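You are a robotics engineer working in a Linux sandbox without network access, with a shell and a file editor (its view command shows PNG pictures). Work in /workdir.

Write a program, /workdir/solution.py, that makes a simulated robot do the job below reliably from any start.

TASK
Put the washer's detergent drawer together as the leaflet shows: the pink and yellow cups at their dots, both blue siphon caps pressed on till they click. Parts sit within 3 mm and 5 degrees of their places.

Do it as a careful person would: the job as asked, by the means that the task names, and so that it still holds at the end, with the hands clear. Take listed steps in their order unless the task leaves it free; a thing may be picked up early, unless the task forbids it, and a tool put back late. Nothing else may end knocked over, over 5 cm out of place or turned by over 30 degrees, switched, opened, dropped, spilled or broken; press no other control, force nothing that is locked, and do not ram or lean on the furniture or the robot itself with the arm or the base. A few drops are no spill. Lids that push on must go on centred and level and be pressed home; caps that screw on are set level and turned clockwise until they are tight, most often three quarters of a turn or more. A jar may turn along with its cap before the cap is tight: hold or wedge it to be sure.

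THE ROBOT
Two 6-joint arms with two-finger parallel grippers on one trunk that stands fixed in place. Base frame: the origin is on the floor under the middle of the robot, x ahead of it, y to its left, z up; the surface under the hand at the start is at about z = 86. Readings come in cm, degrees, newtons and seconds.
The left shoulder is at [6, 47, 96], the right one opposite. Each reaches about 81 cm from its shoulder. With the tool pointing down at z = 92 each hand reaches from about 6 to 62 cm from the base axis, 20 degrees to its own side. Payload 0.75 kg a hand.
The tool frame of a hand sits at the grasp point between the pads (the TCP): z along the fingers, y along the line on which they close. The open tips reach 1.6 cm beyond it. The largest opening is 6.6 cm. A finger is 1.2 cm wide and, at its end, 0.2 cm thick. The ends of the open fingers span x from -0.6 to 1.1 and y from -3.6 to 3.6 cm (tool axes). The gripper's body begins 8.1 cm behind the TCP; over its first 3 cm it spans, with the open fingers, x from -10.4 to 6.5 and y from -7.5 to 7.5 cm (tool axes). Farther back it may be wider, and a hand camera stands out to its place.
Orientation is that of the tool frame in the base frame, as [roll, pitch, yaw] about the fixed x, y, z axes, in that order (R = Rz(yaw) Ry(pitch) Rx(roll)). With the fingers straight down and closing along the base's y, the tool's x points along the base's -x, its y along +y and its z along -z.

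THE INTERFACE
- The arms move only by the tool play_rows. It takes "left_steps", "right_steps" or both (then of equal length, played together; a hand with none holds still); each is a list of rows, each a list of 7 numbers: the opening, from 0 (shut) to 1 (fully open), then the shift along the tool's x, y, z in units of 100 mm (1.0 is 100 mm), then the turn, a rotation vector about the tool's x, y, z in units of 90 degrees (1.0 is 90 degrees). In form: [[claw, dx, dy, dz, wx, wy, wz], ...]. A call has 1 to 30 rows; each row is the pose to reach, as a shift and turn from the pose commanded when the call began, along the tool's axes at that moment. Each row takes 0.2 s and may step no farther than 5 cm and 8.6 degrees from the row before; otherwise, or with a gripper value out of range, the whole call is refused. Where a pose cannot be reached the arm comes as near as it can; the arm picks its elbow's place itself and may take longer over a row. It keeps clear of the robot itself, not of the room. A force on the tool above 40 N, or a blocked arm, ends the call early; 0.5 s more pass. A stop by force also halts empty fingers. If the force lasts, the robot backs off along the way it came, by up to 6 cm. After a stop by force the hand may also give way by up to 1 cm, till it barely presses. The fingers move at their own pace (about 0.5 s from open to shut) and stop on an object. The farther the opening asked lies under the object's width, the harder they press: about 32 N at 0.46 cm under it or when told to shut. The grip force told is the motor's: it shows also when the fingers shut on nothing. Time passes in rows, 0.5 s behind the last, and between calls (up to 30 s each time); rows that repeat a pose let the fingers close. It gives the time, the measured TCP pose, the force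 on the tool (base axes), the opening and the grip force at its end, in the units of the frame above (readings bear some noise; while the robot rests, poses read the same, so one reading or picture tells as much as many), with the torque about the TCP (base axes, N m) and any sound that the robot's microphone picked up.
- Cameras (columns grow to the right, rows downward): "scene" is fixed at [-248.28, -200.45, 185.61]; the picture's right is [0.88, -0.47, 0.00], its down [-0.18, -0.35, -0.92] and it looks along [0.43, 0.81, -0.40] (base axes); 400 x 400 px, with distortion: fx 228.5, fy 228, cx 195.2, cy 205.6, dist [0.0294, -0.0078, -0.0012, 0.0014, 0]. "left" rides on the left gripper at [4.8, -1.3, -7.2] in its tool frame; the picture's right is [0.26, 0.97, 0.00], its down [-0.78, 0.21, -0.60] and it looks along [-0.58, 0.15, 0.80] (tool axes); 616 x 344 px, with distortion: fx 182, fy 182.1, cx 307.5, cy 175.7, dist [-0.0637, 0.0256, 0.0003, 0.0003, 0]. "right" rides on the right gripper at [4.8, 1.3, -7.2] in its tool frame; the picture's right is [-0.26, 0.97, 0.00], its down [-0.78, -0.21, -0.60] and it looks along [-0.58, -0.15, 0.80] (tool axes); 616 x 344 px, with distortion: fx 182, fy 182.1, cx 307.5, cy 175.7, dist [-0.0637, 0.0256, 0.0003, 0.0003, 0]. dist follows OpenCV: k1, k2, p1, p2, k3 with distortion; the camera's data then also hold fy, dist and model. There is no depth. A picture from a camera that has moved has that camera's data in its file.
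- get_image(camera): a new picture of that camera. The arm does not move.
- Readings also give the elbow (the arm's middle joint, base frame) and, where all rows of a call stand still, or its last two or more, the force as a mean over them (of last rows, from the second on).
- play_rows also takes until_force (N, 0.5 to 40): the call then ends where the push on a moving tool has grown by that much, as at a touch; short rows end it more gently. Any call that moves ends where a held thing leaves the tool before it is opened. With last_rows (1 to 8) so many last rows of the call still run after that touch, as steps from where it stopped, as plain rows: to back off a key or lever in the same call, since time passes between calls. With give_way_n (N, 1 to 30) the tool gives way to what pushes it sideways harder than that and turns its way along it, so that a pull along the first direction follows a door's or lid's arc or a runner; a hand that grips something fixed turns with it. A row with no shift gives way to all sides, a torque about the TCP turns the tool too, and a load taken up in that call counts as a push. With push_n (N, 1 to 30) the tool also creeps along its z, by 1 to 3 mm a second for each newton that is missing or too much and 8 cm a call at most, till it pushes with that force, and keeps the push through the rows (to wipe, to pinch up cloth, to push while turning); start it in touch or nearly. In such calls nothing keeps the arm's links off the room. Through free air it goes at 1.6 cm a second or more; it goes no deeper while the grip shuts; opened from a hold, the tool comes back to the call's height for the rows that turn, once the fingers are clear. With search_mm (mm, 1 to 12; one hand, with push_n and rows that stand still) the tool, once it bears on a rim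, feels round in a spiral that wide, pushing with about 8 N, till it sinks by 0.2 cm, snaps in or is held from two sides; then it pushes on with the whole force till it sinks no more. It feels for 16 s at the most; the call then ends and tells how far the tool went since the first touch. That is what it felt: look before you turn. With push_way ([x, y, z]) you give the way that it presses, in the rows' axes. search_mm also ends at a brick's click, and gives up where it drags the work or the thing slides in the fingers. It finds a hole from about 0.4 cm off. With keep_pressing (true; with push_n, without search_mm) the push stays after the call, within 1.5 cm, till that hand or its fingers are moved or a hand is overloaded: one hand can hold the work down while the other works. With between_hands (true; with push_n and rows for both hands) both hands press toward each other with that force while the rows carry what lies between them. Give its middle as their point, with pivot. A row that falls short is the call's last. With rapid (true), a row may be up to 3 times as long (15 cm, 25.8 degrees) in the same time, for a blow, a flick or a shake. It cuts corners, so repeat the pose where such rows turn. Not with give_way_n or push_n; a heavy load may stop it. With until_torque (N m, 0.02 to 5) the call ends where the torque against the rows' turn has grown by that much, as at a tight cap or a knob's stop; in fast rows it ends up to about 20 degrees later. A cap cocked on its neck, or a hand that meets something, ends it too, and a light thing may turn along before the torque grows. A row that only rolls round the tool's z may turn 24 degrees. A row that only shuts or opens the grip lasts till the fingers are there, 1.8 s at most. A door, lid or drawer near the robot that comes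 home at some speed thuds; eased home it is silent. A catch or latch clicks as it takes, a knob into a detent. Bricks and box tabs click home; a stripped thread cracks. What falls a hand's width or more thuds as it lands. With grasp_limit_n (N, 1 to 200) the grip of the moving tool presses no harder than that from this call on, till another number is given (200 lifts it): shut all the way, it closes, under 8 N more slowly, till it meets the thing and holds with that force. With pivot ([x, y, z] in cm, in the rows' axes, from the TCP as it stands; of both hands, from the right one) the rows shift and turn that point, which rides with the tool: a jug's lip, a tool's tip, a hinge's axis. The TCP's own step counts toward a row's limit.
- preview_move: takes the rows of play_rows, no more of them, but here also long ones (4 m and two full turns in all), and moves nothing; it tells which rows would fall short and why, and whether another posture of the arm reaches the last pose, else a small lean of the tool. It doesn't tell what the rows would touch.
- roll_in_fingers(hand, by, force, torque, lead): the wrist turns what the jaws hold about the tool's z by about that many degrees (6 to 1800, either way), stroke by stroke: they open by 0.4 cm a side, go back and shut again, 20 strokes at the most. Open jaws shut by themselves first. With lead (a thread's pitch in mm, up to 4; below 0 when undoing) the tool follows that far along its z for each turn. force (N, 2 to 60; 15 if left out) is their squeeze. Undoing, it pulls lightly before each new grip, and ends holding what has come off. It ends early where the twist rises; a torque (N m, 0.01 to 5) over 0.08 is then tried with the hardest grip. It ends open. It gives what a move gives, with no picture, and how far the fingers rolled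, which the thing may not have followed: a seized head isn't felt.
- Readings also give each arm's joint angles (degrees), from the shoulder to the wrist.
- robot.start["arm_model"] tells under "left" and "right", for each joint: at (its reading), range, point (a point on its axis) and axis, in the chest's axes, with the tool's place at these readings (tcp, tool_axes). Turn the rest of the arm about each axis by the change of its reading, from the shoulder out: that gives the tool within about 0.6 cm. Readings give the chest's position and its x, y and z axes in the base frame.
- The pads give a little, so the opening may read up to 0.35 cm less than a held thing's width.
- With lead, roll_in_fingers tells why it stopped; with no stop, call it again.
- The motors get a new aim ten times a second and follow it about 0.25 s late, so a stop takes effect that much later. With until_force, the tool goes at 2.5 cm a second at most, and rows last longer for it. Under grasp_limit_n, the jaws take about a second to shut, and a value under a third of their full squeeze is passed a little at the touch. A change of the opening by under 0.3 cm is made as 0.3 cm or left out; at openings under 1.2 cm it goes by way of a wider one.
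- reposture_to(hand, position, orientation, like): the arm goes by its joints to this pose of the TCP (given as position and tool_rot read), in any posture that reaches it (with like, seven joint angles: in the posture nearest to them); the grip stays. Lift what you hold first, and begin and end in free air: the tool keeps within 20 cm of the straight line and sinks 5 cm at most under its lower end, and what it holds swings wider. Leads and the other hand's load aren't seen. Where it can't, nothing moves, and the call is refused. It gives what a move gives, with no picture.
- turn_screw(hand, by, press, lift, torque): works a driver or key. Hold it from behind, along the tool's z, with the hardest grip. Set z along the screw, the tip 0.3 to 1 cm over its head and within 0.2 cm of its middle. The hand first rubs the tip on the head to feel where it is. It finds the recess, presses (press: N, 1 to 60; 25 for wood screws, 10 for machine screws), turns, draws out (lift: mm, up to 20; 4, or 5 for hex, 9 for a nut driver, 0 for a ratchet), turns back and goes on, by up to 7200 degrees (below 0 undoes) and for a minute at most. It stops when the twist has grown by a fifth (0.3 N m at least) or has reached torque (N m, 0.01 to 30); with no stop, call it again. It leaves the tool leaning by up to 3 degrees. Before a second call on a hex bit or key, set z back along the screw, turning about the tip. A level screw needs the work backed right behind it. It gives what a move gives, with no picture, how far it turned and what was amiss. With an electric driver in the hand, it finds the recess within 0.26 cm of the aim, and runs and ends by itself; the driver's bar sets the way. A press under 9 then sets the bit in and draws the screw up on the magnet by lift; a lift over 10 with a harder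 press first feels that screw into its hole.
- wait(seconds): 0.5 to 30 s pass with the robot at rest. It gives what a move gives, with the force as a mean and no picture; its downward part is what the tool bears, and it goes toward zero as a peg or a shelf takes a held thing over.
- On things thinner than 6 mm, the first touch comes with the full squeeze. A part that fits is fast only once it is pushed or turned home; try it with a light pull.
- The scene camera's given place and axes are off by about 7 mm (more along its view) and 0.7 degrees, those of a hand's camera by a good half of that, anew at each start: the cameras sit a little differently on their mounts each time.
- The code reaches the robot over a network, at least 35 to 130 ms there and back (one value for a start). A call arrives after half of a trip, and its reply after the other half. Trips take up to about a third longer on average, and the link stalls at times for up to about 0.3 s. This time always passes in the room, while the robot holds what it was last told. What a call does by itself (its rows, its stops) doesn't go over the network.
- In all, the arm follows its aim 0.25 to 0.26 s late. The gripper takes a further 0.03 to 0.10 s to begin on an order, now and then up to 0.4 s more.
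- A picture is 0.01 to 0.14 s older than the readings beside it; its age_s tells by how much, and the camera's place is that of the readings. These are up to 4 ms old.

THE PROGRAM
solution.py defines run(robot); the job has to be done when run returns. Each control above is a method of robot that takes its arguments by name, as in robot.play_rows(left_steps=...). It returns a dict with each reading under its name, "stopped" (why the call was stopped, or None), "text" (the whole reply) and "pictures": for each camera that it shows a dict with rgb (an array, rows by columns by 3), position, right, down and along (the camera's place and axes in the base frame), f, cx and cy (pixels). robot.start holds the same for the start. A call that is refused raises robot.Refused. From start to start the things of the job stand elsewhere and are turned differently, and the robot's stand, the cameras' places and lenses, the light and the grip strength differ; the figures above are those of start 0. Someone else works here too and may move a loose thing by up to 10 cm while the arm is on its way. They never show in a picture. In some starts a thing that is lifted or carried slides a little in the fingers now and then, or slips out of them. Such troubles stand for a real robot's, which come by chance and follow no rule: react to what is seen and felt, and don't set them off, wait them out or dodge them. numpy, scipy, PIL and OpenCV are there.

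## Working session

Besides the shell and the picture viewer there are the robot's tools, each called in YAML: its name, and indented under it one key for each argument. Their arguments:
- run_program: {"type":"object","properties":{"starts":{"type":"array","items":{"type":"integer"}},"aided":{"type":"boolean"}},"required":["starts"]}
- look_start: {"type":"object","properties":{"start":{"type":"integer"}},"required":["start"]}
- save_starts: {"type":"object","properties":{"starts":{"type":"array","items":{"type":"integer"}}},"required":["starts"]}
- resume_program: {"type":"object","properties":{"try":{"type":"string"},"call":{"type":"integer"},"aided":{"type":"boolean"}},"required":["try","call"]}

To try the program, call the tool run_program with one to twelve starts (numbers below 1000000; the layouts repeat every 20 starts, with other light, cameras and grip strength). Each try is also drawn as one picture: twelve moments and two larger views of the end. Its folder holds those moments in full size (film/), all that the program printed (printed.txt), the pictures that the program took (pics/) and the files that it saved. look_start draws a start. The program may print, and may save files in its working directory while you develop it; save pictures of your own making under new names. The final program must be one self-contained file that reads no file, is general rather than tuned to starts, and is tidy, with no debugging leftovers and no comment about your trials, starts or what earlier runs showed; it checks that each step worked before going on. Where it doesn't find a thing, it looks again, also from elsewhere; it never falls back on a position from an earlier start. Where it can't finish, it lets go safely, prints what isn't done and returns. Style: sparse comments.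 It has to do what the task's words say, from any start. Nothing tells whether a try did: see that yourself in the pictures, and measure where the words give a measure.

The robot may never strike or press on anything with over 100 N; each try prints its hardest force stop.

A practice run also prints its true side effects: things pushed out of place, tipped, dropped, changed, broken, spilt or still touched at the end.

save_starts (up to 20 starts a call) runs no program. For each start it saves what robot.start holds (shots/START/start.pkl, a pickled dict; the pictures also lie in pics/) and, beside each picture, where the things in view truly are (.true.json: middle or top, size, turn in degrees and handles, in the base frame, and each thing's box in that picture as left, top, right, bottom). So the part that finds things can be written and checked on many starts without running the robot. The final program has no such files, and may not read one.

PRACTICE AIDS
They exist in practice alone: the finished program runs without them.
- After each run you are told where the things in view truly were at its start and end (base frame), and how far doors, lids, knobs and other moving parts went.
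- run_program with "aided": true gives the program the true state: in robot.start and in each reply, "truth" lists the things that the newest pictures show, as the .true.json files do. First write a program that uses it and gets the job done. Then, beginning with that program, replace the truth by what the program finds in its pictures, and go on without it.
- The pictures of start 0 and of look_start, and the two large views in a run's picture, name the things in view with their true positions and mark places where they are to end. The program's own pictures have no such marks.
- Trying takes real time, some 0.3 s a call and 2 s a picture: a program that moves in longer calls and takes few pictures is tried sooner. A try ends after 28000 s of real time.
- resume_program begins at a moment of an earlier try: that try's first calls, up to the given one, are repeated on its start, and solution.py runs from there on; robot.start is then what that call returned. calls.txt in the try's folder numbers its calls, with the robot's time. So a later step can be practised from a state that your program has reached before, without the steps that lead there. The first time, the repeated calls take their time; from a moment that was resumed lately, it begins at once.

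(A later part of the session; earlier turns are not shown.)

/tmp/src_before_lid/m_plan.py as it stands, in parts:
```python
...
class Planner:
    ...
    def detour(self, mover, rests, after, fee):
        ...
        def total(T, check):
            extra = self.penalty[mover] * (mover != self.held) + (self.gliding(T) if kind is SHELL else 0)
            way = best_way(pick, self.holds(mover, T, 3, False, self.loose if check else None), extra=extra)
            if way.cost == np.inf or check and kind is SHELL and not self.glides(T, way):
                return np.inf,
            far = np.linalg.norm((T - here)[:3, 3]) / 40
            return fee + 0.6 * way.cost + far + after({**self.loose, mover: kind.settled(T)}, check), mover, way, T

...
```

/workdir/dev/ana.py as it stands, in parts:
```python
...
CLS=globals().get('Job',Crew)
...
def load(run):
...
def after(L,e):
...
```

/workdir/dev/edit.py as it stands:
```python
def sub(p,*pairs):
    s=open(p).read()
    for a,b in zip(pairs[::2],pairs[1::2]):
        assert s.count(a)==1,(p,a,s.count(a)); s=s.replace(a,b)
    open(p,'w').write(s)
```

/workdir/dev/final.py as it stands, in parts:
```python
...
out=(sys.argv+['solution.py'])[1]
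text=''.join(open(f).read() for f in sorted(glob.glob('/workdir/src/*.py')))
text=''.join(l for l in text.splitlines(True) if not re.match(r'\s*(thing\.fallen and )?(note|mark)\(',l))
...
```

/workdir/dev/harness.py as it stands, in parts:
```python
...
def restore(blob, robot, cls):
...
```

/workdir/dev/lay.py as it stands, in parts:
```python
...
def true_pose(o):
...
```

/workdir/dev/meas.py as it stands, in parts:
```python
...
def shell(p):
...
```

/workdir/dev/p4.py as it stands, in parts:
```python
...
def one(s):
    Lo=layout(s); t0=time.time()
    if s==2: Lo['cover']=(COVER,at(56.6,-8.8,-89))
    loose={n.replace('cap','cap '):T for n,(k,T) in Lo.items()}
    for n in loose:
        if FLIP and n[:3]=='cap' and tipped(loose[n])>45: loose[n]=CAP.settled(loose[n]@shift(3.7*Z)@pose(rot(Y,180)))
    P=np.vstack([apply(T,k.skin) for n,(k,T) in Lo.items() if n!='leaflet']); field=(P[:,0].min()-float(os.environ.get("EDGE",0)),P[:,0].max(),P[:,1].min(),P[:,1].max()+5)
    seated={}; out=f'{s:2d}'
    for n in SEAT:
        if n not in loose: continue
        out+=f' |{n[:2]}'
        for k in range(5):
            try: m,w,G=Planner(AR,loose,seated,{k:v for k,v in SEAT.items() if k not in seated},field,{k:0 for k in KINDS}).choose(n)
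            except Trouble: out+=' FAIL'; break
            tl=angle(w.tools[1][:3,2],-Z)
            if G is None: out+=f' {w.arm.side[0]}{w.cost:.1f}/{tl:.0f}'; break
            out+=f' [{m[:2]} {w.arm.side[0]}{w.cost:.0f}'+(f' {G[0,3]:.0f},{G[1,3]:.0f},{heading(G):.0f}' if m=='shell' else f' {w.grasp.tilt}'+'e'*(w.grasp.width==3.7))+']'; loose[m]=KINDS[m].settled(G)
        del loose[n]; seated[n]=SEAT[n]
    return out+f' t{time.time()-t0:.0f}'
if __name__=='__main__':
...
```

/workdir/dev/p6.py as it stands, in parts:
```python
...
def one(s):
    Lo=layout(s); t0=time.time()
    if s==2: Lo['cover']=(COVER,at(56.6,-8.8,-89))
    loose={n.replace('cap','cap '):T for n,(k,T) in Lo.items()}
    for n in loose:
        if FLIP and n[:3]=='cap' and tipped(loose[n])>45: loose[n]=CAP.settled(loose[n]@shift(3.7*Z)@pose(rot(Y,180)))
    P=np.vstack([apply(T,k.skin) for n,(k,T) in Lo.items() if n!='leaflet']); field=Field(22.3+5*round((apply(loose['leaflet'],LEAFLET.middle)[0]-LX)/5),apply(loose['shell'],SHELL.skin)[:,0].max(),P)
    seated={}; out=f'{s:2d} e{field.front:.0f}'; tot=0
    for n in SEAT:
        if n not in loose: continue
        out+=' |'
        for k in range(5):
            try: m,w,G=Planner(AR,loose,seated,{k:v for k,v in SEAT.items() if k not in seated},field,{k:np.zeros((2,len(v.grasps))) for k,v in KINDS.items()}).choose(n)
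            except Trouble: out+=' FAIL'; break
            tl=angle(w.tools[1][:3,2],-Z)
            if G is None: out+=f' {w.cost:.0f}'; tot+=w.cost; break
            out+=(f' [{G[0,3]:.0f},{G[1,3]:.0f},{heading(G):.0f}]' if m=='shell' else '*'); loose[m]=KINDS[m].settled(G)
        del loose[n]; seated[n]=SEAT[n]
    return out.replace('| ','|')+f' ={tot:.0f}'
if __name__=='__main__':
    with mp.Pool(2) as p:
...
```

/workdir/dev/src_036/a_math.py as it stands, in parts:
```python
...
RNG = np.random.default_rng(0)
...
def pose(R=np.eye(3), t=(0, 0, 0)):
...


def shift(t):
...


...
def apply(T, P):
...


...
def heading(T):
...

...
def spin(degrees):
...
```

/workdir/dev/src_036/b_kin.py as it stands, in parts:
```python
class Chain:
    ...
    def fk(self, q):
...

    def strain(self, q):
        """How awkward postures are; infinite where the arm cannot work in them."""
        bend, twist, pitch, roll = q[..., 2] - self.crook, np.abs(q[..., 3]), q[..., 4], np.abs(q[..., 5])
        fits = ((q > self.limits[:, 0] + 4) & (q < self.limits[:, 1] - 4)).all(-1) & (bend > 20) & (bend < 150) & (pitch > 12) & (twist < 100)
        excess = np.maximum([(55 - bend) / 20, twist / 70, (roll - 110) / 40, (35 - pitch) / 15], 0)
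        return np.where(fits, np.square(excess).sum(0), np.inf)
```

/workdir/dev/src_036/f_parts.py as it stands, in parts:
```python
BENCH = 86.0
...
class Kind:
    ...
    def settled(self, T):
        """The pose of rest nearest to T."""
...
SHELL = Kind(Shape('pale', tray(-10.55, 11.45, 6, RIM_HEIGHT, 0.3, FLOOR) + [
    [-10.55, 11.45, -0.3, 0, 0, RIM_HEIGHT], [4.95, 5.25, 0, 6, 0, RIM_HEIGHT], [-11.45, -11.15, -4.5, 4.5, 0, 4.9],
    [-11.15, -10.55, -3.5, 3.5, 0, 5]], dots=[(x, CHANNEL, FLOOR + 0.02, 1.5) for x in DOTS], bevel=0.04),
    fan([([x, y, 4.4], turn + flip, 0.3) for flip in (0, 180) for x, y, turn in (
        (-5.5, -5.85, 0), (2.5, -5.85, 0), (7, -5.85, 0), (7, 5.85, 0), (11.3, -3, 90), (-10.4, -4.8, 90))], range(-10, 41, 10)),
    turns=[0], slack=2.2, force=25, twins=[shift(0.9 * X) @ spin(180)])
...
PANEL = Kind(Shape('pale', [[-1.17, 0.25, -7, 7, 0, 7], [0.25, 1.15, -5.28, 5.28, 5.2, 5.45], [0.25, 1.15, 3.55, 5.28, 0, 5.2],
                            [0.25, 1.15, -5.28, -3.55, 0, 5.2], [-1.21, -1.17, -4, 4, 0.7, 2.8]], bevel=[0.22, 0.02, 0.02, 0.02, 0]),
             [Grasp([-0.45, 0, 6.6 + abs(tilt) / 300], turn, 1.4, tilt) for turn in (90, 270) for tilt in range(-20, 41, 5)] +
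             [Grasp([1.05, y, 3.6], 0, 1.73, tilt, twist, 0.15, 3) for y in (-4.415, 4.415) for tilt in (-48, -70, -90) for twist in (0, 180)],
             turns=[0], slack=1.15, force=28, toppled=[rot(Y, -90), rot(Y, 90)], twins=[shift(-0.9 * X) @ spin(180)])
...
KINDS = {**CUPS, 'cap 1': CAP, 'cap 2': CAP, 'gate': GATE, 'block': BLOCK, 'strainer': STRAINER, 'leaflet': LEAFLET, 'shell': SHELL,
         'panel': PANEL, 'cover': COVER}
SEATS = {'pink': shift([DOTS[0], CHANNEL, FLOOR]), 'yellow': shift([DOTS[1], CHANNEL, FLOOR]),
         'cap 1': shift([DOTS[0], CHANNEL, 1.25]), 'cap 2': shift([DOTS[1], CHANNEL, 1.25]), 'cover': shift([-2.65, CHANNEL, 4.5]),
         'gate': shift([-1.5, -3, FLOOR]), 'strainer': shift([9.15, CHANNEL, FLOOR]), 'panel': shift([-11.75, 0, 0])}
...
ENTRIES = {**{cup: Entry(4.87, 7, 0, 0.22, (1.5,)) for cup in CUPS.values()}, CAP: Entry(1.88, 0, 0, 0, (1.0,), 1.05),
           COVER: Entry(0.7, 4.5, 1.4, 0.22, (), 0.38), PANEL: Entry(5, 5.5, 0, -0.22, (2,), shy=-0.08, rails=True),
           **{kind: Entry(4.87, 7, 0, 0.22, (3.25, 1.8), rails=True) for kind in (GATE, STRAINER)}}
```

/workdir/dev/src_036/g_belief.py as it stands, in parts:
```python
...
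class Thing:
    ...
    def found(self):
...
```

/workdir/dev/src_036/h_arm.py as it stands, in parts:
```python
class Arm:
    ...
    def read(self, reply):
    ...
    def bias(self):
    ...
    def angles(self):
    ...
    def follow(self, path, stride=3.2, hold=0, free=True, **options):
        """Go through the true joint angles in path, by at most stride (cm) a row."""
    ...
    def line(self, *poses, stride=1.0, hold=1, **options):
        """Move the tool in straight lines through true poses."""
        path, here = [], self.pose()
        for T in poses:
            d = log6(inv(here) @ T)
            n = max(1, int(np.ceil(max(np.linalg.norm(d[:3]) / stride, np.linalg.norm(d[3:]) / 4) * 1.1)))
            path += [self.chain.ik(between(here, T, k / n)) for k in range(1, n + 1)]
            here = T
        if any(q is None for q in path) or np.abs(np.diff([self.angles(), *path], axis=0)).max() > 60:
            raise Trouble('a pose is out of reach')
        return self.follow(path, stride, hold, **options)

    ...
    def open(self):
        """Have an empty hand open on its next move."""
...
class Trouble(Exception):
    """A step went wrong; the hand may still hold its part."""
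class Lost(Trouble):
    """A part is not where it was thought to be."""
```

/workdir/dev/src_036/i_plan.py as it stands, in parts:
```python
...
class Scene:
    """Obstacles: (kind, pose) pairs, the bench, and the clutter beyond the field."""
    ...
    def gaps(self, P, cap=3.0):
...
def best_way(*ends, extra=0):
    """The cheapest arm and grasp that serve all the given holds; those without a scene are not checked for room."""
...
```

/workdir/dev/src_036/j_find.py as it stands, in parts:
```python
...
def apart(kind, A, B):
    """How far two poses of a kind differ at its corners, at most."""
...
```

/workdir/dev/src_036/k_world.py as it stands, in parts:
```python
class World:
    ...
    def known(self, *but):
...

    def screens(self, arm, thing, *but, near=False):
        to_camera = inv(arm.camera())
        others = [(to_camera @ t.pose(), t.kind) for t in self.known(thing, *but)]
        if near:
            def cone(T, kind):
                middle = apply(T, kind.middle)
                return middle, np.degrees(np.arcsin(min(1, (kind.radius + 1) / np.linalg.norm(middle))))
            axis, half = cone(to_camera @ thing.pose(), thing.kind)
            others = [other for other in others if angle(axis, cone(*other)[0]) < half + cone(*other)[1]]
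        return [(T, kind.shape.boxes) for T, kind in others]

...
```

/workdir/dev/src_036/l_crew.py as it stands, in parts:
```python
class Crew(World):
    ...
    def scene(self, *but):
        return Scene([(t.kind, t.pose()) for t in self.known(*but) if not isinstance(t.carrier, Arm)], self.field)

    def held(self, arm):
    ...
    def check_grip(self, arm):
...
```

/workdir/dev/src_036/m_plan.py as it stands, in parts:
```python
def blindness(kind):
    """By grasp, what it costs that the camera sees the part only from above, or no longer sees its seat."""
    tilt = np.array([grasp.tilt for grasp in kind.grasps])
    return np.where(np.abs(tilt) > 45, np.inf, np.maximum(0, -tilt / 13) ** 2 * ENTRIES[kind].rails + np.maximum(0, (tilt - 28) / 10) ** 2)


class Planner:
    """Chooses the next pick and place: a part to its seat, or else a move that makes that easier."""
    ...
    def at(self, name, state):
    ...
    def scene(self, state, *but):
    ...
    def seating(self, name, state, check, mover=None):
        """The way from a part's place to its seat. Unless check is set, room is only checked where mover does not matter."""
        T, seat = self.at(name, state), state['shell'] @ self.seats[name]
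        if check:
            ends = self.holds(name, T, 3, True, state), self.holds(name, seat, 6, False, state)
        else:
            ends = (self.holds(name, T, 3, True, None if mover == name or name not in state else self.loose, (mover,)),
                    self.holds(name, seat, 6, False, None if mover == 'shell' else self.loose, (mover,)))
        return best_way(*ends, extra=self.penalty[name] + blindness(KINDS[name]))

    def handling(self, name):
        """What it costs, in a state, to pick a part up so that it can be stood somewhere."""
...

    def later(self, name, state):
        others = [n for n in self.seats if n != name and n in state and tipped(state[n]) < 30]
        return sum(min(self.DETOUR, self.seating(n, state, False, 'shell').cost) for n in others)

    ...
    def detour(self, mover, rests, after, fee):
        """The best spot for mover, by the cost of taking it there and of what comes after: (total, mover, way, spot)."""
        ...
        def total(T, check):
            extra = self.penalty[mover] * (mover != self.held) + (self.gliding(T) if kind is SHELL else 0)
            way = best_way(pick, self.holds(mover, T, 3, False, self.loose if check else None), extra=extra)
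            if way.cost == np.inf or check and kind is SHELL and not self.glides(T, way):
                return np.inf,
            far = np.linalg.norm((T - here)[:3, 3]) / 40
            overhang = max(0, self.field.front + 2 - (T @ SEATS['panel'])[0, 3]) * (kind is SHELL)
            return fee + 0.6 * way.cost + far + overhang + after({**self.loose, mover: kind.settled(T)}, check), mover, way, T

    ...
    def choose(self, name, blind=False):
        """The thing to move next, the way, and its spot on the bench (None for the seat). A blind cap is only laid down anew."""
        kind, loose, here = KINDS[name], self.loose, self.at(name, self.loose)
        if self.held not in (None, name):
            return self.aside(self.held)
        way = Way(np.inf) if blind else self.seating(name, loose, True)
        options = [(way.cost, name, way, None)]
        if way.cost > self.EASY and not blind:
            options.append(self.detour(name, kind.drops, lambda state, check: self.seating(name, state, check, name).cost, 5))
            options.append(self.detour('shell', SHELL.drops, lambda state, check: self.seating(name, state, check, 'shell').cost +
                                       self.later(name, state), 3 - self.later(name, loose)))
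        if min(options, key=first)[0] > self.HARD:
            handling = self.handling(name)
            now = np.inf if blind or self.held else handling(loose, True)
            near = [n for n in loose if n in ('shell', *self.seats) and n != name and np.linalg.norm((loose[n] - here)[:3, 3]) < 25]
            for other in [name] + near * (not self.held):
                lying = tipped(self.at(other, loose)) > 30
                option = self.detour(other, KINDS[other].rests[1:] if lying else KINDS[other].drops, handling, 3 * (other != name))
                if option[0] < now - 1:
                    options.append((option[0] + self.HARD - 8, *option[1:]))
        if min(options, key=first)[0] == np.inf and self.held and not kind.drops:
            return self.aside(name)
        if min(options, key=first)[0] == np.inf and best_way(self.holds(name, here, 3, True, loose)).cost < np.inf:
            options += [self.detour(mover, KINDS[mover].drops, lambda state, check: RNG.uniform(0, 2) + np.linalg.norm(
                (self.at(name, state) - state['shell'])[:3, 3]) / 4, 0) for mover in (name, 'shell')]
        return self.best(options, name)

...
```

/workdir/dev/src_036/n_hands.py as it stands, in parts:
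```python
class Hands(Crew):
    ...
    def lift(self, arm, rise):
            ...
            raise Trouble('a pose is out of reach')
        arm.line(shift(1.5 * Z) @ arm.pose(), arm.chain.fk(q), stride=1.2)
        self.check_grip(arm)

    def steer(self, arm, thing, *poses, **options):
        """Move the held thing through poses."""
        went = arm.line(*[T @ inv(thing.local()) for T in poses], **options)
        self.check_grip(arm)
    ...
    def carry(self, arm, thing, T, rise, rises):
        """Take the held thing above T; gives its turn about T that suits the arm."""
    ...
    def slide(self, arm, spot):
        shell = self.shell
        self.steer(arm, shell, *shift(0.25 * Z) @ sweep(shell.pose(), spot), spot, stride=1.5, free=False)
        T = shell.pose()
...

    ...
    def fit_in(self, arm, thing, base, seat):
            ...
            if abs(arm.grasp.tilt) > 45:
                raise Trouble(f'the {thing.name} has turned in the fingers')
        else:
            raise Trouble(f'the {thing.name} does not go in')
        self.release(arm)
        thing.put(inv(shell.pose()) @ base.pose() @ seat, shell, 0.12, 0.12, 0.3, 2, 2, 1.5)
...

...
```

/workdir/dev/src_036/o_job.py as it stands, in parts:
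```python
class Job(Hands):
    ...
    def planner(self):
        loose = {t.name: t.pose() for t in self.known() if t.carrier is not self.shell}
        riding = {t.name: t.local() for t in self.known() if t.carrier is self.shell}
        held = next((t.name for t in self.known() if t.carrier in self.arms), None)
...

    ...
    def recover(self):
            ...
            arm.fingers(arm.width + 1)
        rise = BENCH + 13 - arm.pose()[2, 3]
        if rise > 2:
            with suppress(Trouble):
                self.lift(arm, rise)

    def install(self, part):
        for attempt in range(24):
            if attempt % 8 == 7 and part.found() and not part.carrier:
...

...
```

```bash
cd /workdir && export OMP_NUM_THREADS=1; cat > dev/b6.py <<'E'
exec(open('dev/ana.py').read())
for run in sorted(glob.glob('runs/03[3457]_*')):
    L=load(run); out=run[5:]; last=None; S=None
    for e in L:
        if e['k']=='pic':
            t=e['truth']; t=t['things'] if isinstance(t,dict) else t
            for o in t or []:
                if o['name']=='detergent drawer shell': S=true_pose(o)
        if e['k']=='mark' and e['name'].startswith('next') and e['name']!=last and S is not None:
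            last=e['name']
            if last[5:] in ('pink','yellow','cap 2','gate','panel'):
                J=restore(e['state'],None,CLS)
                if J.shell.found(): out+=f" {last[5:7]} {(J.shell.pose()-S)[0,3]:+.1f},{(J.shell.pose()-S)[1,3]:+.1f}"
    print(out)
E
python dev/b6.py
```

```text
033_start86 pi -0.2,-0.0 ye +0.3,-0.0 ca +0.2,+0.2 ga +0.0,+0.0 pa +0.1,-0.2
033_start87 pi -0.3,-0.1 ye +0.2,-0.3 ca +0.2,-0.5 ga +0.2,-0.3 pa +0.2,-0.3
033_start88 pi -0.8,-0.4 ye -0.5,-0.2 ca -0.4,-0.1 ga -0.5,-0.3 pa -0.6,-0.3
033_start89 pi -1.2,-0.2 ye -1.1,+0.2 ca -1.0,-0.0 ga -0.5,+0.0 pa -0.6,+0.0
033_start90 pi +0.1,+0.5 ye +0.0,+0.5 ca -0.1,+0.4 ga +0.0,+0.3 pa -0.0,+0.3
033_start91 pi -0.6,-0.8 ye -0.5,-0.4 ca -0.5,-0.5 ga -0.4,-0.7
033_start92 pi -0.6,-0.1 ye -0.3,+0.3 ca -0.6,+0.1
033_start93 pi -0.8,-0.2 ye -0.5,-0.1 ca -0.3,-0.2 ga -0.5,-0.2 pa -0.5,-0.2
033_start94 pi -0.4,+0.8 ye -0.1,+0.4 ca -0.0,+0.3 ga -0.0,+0.2 pa +0.2,+0.3
033_start96 pi +0.1,-0.2 ye -0.5,+0.1 ca -0.6,+0.1 ga -0.2,+0.1 pa -0.1,+0.4
034_start100 pi -0.2,-0.8 ye -0.0,-0.6 ca -0.0,-0.8 ga +0.0,-0.4 pa +0.0,-0.4
034_start101 pi -0.4,+0.2 ye -0.3,+0.5 ca -0.3,+0.4 ga -0.4,+0.4 pa -0.4,+0.1 ga -0.1,+0.1
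034_start102 pi +0.8,+0.2 ye +0.4,+0.3 ca +0.4,+0.6 ga +0.4,+0.3 pa +0.3,+0.2
034_start103 pi -2.2,-2.1 ye -1.4,-1.8 ca -1.7,-1.4 ga -1.8,-1.4 pa -2.5,+1.1 ga -1.8,-0.9
034_start104 pi +0.1,+0.5 ye -0.1,+0.4 ca -0.2,+0.4 ga -0.0,+0.5 pa -0.2,+0.4
034_start105 pi -1.2,-0.5 ye -1.0,+0.0 ca -1.1,+0.2 ga -1.0,+0.3 pa -0.8,+0.4
034_start106 pi +0.2,-0.6 ye -0.1,+0.1 ca +0.0,+0.2 ga -0.0,+0.3 pa +0.1,+0.3
034_start107 pi -0.2,-0.6 ye +0.1,-0.5 ca +0.1,-0.5 ga +0.3,-0.3 pa +0.2,-0.3
034_start108 pi -0.7,-0.5 ye -0.5,-0.2 ca -0.5,-0.3 ga -0.5,-0.2 pa -0.2,-0.3
034_start97 pi -0.9,+0.1 ye -0.1,+0.1 ca -0.2,+0.0 ga -0.4,-0.1 pa -0.1,-0.0
034_start98 pi -0.5,+0.8 ye -0.1,+0.9 ca -0.2,+0.8 ga -0.4,+0.4 pa -0.2,+0.4 ga -0.3,+0.5
034_start99 pi -0.3,+0.6 ye +0.2,-0.0 ca +0.4,+0.3 ga +0.3,+0.2 pa +0.2,-0.1 ga +0.1,-0.0
035_start109 pi -0.6,-0.1 ye -0.3,+0.1 ca -0.3,+0.1 ga -0.4,+0.2 pa -0.3,+0.2
035_start110 pi +0.4,+0.5 ye +0.1,+0.7 ca +0.0,+0.7 ga +0.2,+0.4 pa +0.1,+0.2
035_start111 pi -0.2,-0.5 ye -0.1,-0.1 ca -0.2,-0.3 ga -0.0,-0.7 pa -0.0,-0.4
035_start112 pi -0.7,+0.1 ye -0.5,+0.2 ca -0.5,+0.2 ga -0.5,-0.2 pa -0.6,+0.1
035_start113 pi -1.0,+0.3 ye -0.6,+0.3 ca -0.5,+0.1 ga -0.5,+0.0 pa -0.6,-0.1
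035_start114 pi +0.2,+0.9 ye +0.3,+0.5 ca +0.5,+0.6 ga +0.2,+0.4 pa +0.3,+0.5
035_start115 pi -0.2,-0.1 ye -0.1,+0.1 ca -0.2,+0.1 ga -0.3,-0.2 pa -0.3,+0.1 ga -0.2,-0.1
035_start116 pi -0.3,-0.2 ye -0.3,+0.2 ca -0.4,+0.1 ga -0.1,+0.1 pa +0.0,-0.1 ga -0.4,+0.1
035_start117 pi -1.0,+0.2 ye -0.3,+0.3 ca -0.2,+0.2 ga -0.2,-0.1 pa -0.4,-0.1 ga -0.0,+0.1
035_start118 pi -0.8,+0.7 ye -0.4,+0.9 ca -0.5,+0.6 ga -0.5,+0.4 pa -0.4,+0.5
035_start119 pi +0.0,+0.6 ye +0.2,+0.5 ca +0.2,+0.4 ga +0.2,+0.3 pa +0.2,+0.3
035_start123 pi -1.5,+0.5 ye -0.9,+0.5 ca -0.8,+0.2 ga -0.7,+0.3 pa -0.6,+0.2 ga -0.8,+0.2
037_start202 pi +0.4,+0.0 ye +0.2,+0.3 ca +0.4,+0.4 ga +0.4,+0.1 pa +0.3,+0.2
037_start203 pi -1.9,+0.3 ye -1.2,+0.3 ca -1.1,+0.2 ga -1.0,-0.4 pa -0.8,+0.1
037_start208 pi -1.3,-0.3 ye -1.4,+0.2 ca -1.0,+0.2 ga -0.8,-0.0 pa -0.7,+0.0
```

```bash
cd /workdir && export OMP_NUM_THREADS=1; python - <<'E'
exec(open('dev/edit.py').read())
sub('src/m_plan.py',
"""    tilt = np.array([grasp.tilt for grasp in kind.grasps])
    return np.where(np.abs(tilt) > 45, np.inf, np.maximum(0, -tilt / 13) ** 2 * ENTRIES[kind].rails + np.maximum(0, (tilt - 28) / 10) ** 2)
""",
"""    tilt = np.array([grasp.tilt for grasp in kind.grasps])
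    grazing = (tilt - 22) / 7 if kind is PANEL else (tilt - 28) / 10
    return np.where(np.abs(tilt) > 45, np.inf, np.maximum(0, -tilt / 13) ** 2 * ENTRIES[kind].rails + np.maximum(0, grazing) ** 2)
""",
"""        return best_way(*ends, extra=self.penalty[name] + blindness(KINDS[name]))

""",
"""        return best_way(*ends, extra=self.penalty[name] + blindness(KINDS[name]) + (self.footing(state) if name == 'panel' else 0))

    def footing(self, state):
        \"\"\"What it costs that the panel, in its seat, comes close to other things or to the bench's edge.\"\"\"
        seat = state['shell'] @ self.seats['panel']
        gap = self.scene(state, 'shell', 'panel').gaps(apply(seat, PANEL.skin)).min()
        return np.inf if gap < 0 else 6 * max(0, 1 - gap) ** 2 + max(0, self.field.front + 2 - seat[0, 3])

""",
"""            overhang = max(0, self.field.front + 2 - (T @ SEATS['panel'])[0, 3]) * (kind is SHELL)
            return fee + 0.6 * way.cost + far + overhang + after(""",
"""            return fee + 0.6 * way.cost + far + after(""")
E
cat > dev/p7.py <<'E'
# offline planner run from a logged survey, with execution noise: p7.py SRC RUN:seed ...
import sys,glob,os
src=sys.argv[1]
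text=open('dev/ana.py').read()
real=glob.glob
glob.glob=lambda p,**k: real(p.replace('/workdir/src/','/workdir/'+src+'/'),**k)
exec(text)
import multiprocessing as mp
def one(arg):
    run,seed,*only=arg.split(':'); RNG.bit_generator.state=np.random.default_rng(int(seed)).bit_generator.state; t0=time.time()
    L=load(run); first_part=only[0] if only else 'pink'
    e=next(e for e in L if e['k']=='mark' and e['name']=='next '+first_part and (only or pickle.loads(e['state'])['job']['dots']))
    J=restore(e['state'],None,CLS); P=J.planner(); loose,riding,seats=dict(P.loose),dict(P.riding),dict(P.seats); out=arg
    def jig(T,a,b): return shift(T[:3,3]+RNG.normal(0,a,3)*[1,1,0])@spin(RNG.normal(0,b))@pose(T[:3,:3])
    for n in list(seats):
        if n not in loose: continue
        out+=f' |{n[:2]}'
        for k in range(12):
            try: m,w,G=Planner(J.arms,dict(loose),riding,seats,J.field,J.penalty).choose(n)
            except Trouble: out+=' FAIL'; continue
            if G is None: out+=f' {w.arm.side[0]}{w.cost:.1f}/{w.grasp.tilt}'; break
            out+=f' [{m[:2]}'+(f' {G[0,3]:.0f},{G[1,3]:.0f},{heading(G):.0f}' if m=='shell' else '')+']'; loose[m]=jig(KINDS[m].settled(G),0.3,1.5)
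        del loose[n]; riding[n]=seats.pop(n); loose['shell']=jig(loose['shell'],0.3,1)
    return out+f' t{time.time()-t0:.0f}'
if __name__=='__main__':
    with mp.Pool(2) as p:
        for o in p.imap(one,sys.argv[2:]): print(o,flush=True)
E
timeout 570 python dev/p7.py dev/src_036 037_start202:1:strainer 037_start202:2:strainer 037_start202:3:strainer 037_start202:4:strainer 037_start202:5:strainer 037_start202:6:strainer
```

```text
037_start202:1:strainer |st [sh 44,8,-123] r0.8/15 |pa [sh 46,4,177] [sh 45,5,-174] [sh 44,3,-173] [sh 45,4,-175] [sh 45,4,-172] [sh 47,5,168] [pa] [sh 45,7,46] r1.7/20 t128
037_start202:2:strainer |st [sh 44,8,-144] r1.0/15 |pa [sh 39,8,81] r2.9/5 t8
037_start202:3:strainer |st [sh 45,7,-143] r1.1/15 |pa [sh 47,4,-174] [sh 47,4,176] [pa] [pa] [sh 39,9,93] r1.5/10 t90
037_start202:4:strainer |st [sh 43,8,-118] r0.8/15 |pa [pa] [sh 46,8,-9] r2.0/30 t28
037_start202:5:strainer |st [sh 44,7,-138] r0.8/15 |pa [pa] [sh 46,6,-148] [sh 46,5,-171] [sh 47,5,-176] [pa] [pa] [sh 40,13,99] r2.3/25 t122
037_start202:6:strainer |st [sh 40,8,-102] r0.9/15 |pa [sh 46,9,8] r3.4/25 t7
```

```bash
cd /workdir && export OMP_NUM_THREADS=1; python - <<'E'
exec(open('dev/edit.py').read())
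sub('src/m_plan.py',
"""            options += [self.detour(mover, KINDS[mover].drops, lambda state, check: RNG.uniform(0, 2) + np.linalg.norm(
                (self.at(name, state) - state['shell'])[:3, 3]) / 4, 0) for mover in (name, 'shell')]
""",
"""            options += [self.detour(mover, KINDS[mover].drops, self.nearing(name, mover), 0) for mover in (name, 'shell')]
""",
"""    def later(self, name, state):
""",
"""    def nearing(self, name, mover):
        \"\"\"For when no single move is enough: favours real changes that bring a part and its seat closer.\"\"\"
        def cost(state, check):
            distance = np.linalg.norm((self.at(name, state) - state['shell'] @ self.seats[name])[:3, 3])
            return RNG.uniform(0, 1) + (distance - min(12, apart(KINDS[mover], self.at(mover, self.loose), state[mover]))) / 4
        return cost

    def later(self, name, state):
""")
E
timeout 570 python dev/p7.py src 037_start202:1:strainer 037_start202:2:strainer 037_start202:3:strainer 037_start202:4:strainer 037_start202:5:strainer 037_start202:6:strainer 037_start202:7:strainer 037_start202:8:strainer 037_start203:1:gate 037_start203:2:gate 037_start203:3:panel 037_start203:4:panel
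```

```text
037_start202:1:strainer |st [sh 44,8,-123] r0.8/15 |pa [sh 41,8,109] [sh 45,8,34] r1.6/20 t25
037_start202:2:strainer |st [sh 44,8,-144] r1.0/15 |pa [sh 39,8,81] r2.9/5 t8
037_start202:3:strainer |st [sh 45,7,-143] r1.1/15 |pa [sh 46,12,93] [sh 45,6,28] r1.0/20 t24
037_start202:4:strainer |st [sh 43,8,-118] r0.8/15 |pa [pa] [sh 46,7,-4] r2.1/25 t29
037_start202:5:strainer |st [sh 44,7,-138] r0.8/15 |pa [pa] [sh 46,13,98] [sh 41,8,73] r2.7/15 t44
037_start202:6:strainer |st [sh 40,8,-102] r0.9/15 |pa [sh 46,9,8] r3.9/25 t8
037_start202:7:strainer |st [sh 42,8,-114] r0.7/15 |pa [sh 45,11,108] [sh 44,8,35] r1.7/20 t24
037_start202:8:strainer |st [sh 44,7,-141] r0.8/15 |pa [sh 44,12,-1] [sh 46,6,26] r1.0/20 t14
037_start203:1:gate |ga l3.6/30 |st r5.1/30 |pa [sh 37,16,-24] l1.6/20 t6
037_start203:2:gate |ga l3.6/30 |st r4.7/30 |pa [sh 37,14,-16] l1.6/20 t6
037_start203:3:panel |pa [sh 38,17,-52] l1.6/20 t6
037_start203:4:panel |pa [sh 36,14,-40] l1.6/20 t5
```

```bash
cd /workdir && export OMP_NUM_THREADS=1; python - <<'E'
exec(open('dev/edit.py').read())
sub('src/n_hands.py',
"""        arm.line(shift(1.5 * Z) @ arm.pose(), arm.chain.fk(q), stride=1.2)
        self.check_grip(arm)
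""",
"""        try:
            arm.line(shift(1.5 * Z) @ arm.pose(), arm.chain.fk(q), stride=1.2)
        except Trouble:  # at the edge of its reach the arm cannot go straight up
            arm.follow([q], stride=1.2)
        self.check_grip(arm)
""",
"""        shell = self.shell
        seat = seat @ self.carry(""",
"""        shell, planned = self.shell, self.shell.pose()
        seat = seat @ self.carry(""",
"""                raise Trouble(f'the {thing.name} has turned in the fingers')
""",
"""                raise Trouble(f'the {thing.name} has turned in the fingers')
            if apart(SHELL, planned, shell.pose()) > 1.2:
                raise Lost('the shell has been pushed along')
""")
sub('src/h_arm.py',
"""        if any(q is None for q in path) or np.abs(np.diff([self.angles(), *path], axis=0)).max() > 60:
""",
"""        if any(q is None or self.chain.past_limits(q - self.bias()) > 1 for q in path) or np.abs(np.diff([self.angles(), *path], axis=0)).max() > 60:
""")
sub('src/b_kin.py',
"""    def strain(self, q):
""",
"""    def past_limits(self, q):
        return np.maximum(self.limits[:, 0] - q, q - self.limits[:, 1]).max(-1)

    def strain(self, q):
""",
"""        fits = ((q > self.limits[:, 0] + 4) & (q < self.limits[:, 1] - 4)).all(-1) & (bend""",
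"""        fits = (self.past_limits(q) < -4) & (bend""")
sub('src/o_job.py',
"""        rise = BENCH + 13 - arm.pose()[2, 3]
        if rise > 2:
            with suppress(Trouble):
                self.lift(arm, rise)
""",
"""        rise = BENCH + 13.5 - arm.pose()[2, 3]
        if rise > 0.5:
            with suppress(Trouble):
                self.lift(arm, max(rise, 2))
""",
"""        loose = {t.name: t.pose() for t in self.known() if t.carrier is not self.shell}
""",
"""        loose = {t.name: t.pose() for t in self.known() if t.carrier is not self.shell} | {t.name: t.last for t in self.lost()}
""",
"for attempt in range(24):","for attempt in range(30):")
sub('src/k_world.py',
"""    def screens(self, arm""",
"""    def lost(self):
        return [t for t in self.things.values() if t.base is None and t.last is not None]

    def screens(self, arm""")
sub('src/l_crew.py',
"""        return Scene([(t.kind, t.pose()) for t in self.known(*but) if not isinstance(t.carrier, Arm)], self.field)
""",
"""        standing = [(t.kind, t.pose()) for t in self.known(*but) if not isinstance(t.carrier, Arm)]
        return Scene(standing + [(t.kind, t.last) for t in self.lost()], self.field)
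""")
E
python --version; grep -n "self.scene(" src/l_crew.py src/n_hands.py src/o_job.py | cut -c1-140; python - <<'E'
import glob,re,numpy as np
# how near the limits did earlier straight moves come?
lim=np.array([[-175,175],[-104,70],[2,178],[-175,175],[-105,126],[-175,175]])
rows=[]
for f in glob.glob('/workdir/runs/03[3457]_*/notes.txt'):
    for l in open(f):
        if '] J ' in l:
            v=eval(l[l.index('[',3):]); q=np.array(v[-6:]); e=np.maximum(lim[:,0]-q,q-lim[:,1]); 
            if e.max()>-3: rows.append((round(e.max(),1),int(e.argmax()),f.split('/')[3],l[:25],np.round(v[:6],1).tolist()))
for r in sorted(rows)[::-1][:15]: print(r)
E
```

```text
Python 3.13.15
src/l_crew.py:38:            arrived = arm.follow(route(arm, goal, self.scene(), self.load(arm)), hold=1)
src/l_crew.py:63:        if q is not None and min(self.scene().room(arm.chain, q, 6.6, self.load(arm))) > 1.5:
src/l_crew.py:103:        scene = self.scene()
src/n_hands.py:8:        scene, load = self.scene(), self.load(arm)
src/n_hands.py:20:        scene, q = self.scene(), arm.chain.ik(thing.pose() @ grip)
src/n_hands.py:62:        way = best_way(Holds([arm], thing.kind, T, rise, False, self.scene(), [arm.grasp]))
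src/n_hands.py:175:        scene, top = self.scene(), apply(thing.pose(), 3.7 * Z)
(np.float64(-0.8), 4, '037_start203', '[382] J left 0.30 False [', [0.1, -0.4, 0.8, 0.3, -4.4, -0.2])
(np.float64(-3.0), 4, '037_start203', '[370] J left 1.00 False [', [-0.1, -0.1, 0.3, 0.1, -2.1, 0.1])
```

```bash
cd /workdir && python - <<'E'
import glob,re,numpy as np
lim=np.array([[-175,175],[-104,70],[2,178],[-175,175],[-105,126],[-175,175]])
rows=[]
for f in glob.glob('/workdir/runs/0[23]*_*/notes.txt'):
    for l in open(f):
        if '] J ' in l:
            v=eval(l[l.index('[',3):]); q=np.array(v[-6:]); e=np.maximum(lim[:,0]-q,q-lim[:,1]); k=int(e.argmax())
            if e.max()>-7: rows.append((k,float(round(q[k],1)),round(v[k],1),f.split('/')[3][:12]))
for k in range(6):
    R=sorted([r for r in rows if r[0]==k],key=lambda r:-abs(r[1])); print(k,len(R),[(r[1],r[2]) for r in R[::max(1,len(R)//25)]])
E
grep -n "limits" src/*.py | cut -c1-170
```

```text
0 0 []
1 0 []
2 0 []
3 0 []
4 4 [(125.2, -4.4), (123.1, -0.1), (123.0, -2.1), (120.8, -0.3)]
5 4 [(-168.3, 0.1), (-168.3, 0.1), (-168.2, -0.1), (-168.1, -0.1)]
src/b_kin.py:11:        self.limits = np.array(model['range'])[self.USED]
src/b_kin.py:48:    def past_limits(self, q):
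src/b_kin.py:49:        return np.maximum(self.limits[:, 0] - q, q - self.limits[:, 1]).max(-1)
src/b_kin.py:54:        fits = (self.past_limits(q) < -4) & (bend > 20) & (bend < 150) & (pitch > 12) & (twist < 100)
src/h_arm.py:145:        if any(q is None or self.chain.past_limits(q - self.bias()) > 1 for q in path) or np.abs(np.diff([self.angles(), *path], axis=0)).max() > 60:
src/i_plan.py:60:        if q is not None and q[2] - chain.crook > 16 and q[4] < chain.limits[4, 1] - 2:
src/o_job.py:67:            limits = [0.5, 0.5, 0.6, 7.5, 7.5, 360] if part.kind is CAP else [0.3] * 3 + [2.7 if part.kind is COVER else 4.5] * 3
src/o_job.py:72:            if clear and (seen or again) and ((np.abs(miss) < limits).all() or again and seated > max(GOOD, 0.78 * score)):
```

```bash
cd /workdir; ls; ls src dev; wc -l src/*; cat dev/build.sh; cat dev/final.py
```

```text
__pycache__
dev
pics
runs
shots
solution.py
src
start0
dev:
a1.py
a2.py
a3.py
a4.py
ana.py
b1.py
b2.py
b3.py
b4.py
b5.py
b6.py
base.py
build.sh
bundle.py
c1.py
c10.py
c11.py
c12.py
c13.py
c2.py
c3.py
c4.py
c5.py
c7.py
c8.py
c9.py
clean_036.py
d1.py
d2.py
d3.py
d4.py
d5.py
d6.py
e1.py
e2.py
e3.py
e4.py
edit.py
f1.py
final.py
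fing.pkl
fing.py
fing2.py
g1.py
g2.py
g3.py
g3s.py
geo.py
harness.py
last.py
lay.py
lf.py
lib.py
m0.png
m1.png
m1.py
m2.png
m2.py
m3.png
m3.py
m4.png
m4.py
m5.py
m6.py
meas.py
mont.py
moved.py
mv.py
n.sh
o1.py
ok.sh
p1.py
p2.py
p3.py
p4.py
p4.txt
p5.py
p6.py
p6.txt
p7.py
pm.py
q1.py
q2.py
q3.py
q4.py
q5.py
q6.py
q7.py
q8.py
q9.py
r1.py
r2.py
r3.py
r4.py
r5.py
r6.py
rel.py
replay.py
res.py
res2.py
rp1.txt
s1.py
sc.py
sh.pkl
sh2.pkl
sol_014.py
src_036
sv
sv.py
svA.txt
svB.txt
sv_old.txt
t1.py
t1.txt
t10.py
t11.py
t12.py
t2.py
t3.py
t4.py
t5.py
t6.py
t7.py
t8.py
t9.py
tr.py
v.png
v2.png
v3.png
x1.py
x2.py
x3.py
x4.py
x5.py
x6.py
x7.py
zoom.py

src:
a_math.py
b_kin.py
c_shape.py
d_view.py
e_hand.py
f_parts.py
g_belief.py
h_arm.py
i_plan.py
j_find.py
k_world.py
l_crew.py
m_plan.py
n_hands.py
o_job.py
    82 src/a_math.py
    56 src/b_kin.py
    82 src/c_shape.py
   170 src/d_view.py
    28 src/e_hand.py
   131 src/f_parts.py
   102 src/g_belief.py
   198 src/h_arm.py
   182 src/i_plan.py
   108 src/j_find.py
   179 src/k_world.py
   126 src/l_crew.py
   167 src/m_plan.py
   199 src/n_hands.py
   213 src/o_job.py
  2023 total
#!/bin/bash
# usage: dev/build.sh [extra files]; concatenates src + extras into solution.py
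cd /workdir; cat src/*.py "$@" > solution.py; python3 -m py_compile solution.py
# builds the clean solution.py (or the file named) from src
import glob,re,sys,ast
out=(sys.argv+['solution.py'])[1]
text=''.join(open(f).read() for f in sorted(glob.glob('/workdir/src/*.py')))
text=''.join(l for l in text.splitlines(True) if not re.match(r'\s*(thing\.fallen and )?(note|mark)\(',l))
text+='\n\ndef run(robot):\n    Job(robot).work()\n'
assert not re.search(r'\b(note|mark)\(',text)
open(out,'w').write(text); tree=ast.parse(text)
for f in ast.walk(tree):
    if isinstance(f,ast.FunctionDef):
        N=[n for n in ast.walk(f) if isinstance(n,ast.Name)]
        u={n.id for n in N if isinstance(n.ctx,ast.Store)}|{a.arg for a in f.args.args}
        u-={n.id for n in N if isinstance(n.ctx,ast.Load)}|{'_','self'}
        if u: print('unused in',f.name,u)
names=[n.name for n in ast.walk(tree) if isinstance(n,(ast.FunctionDef,ast.ClassDef))]+[a.asname or a.name for n in tree.body if isinstance(n,(ast.Import,ast.ImportFrom)) for a in n.names]+[t.id for n in tree.body if isinstance(n,ast.Assign) for g in n.targets for t in ast.walk(g) if isinstance(t,ast.Name)]
print('once:',[n for n in set(names) if len(re.findall(r'\b'+n+r'\b',text))<2])
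print(len(text.splitlines()),'lines, longest',max(map(len,text.splitlines())))
```

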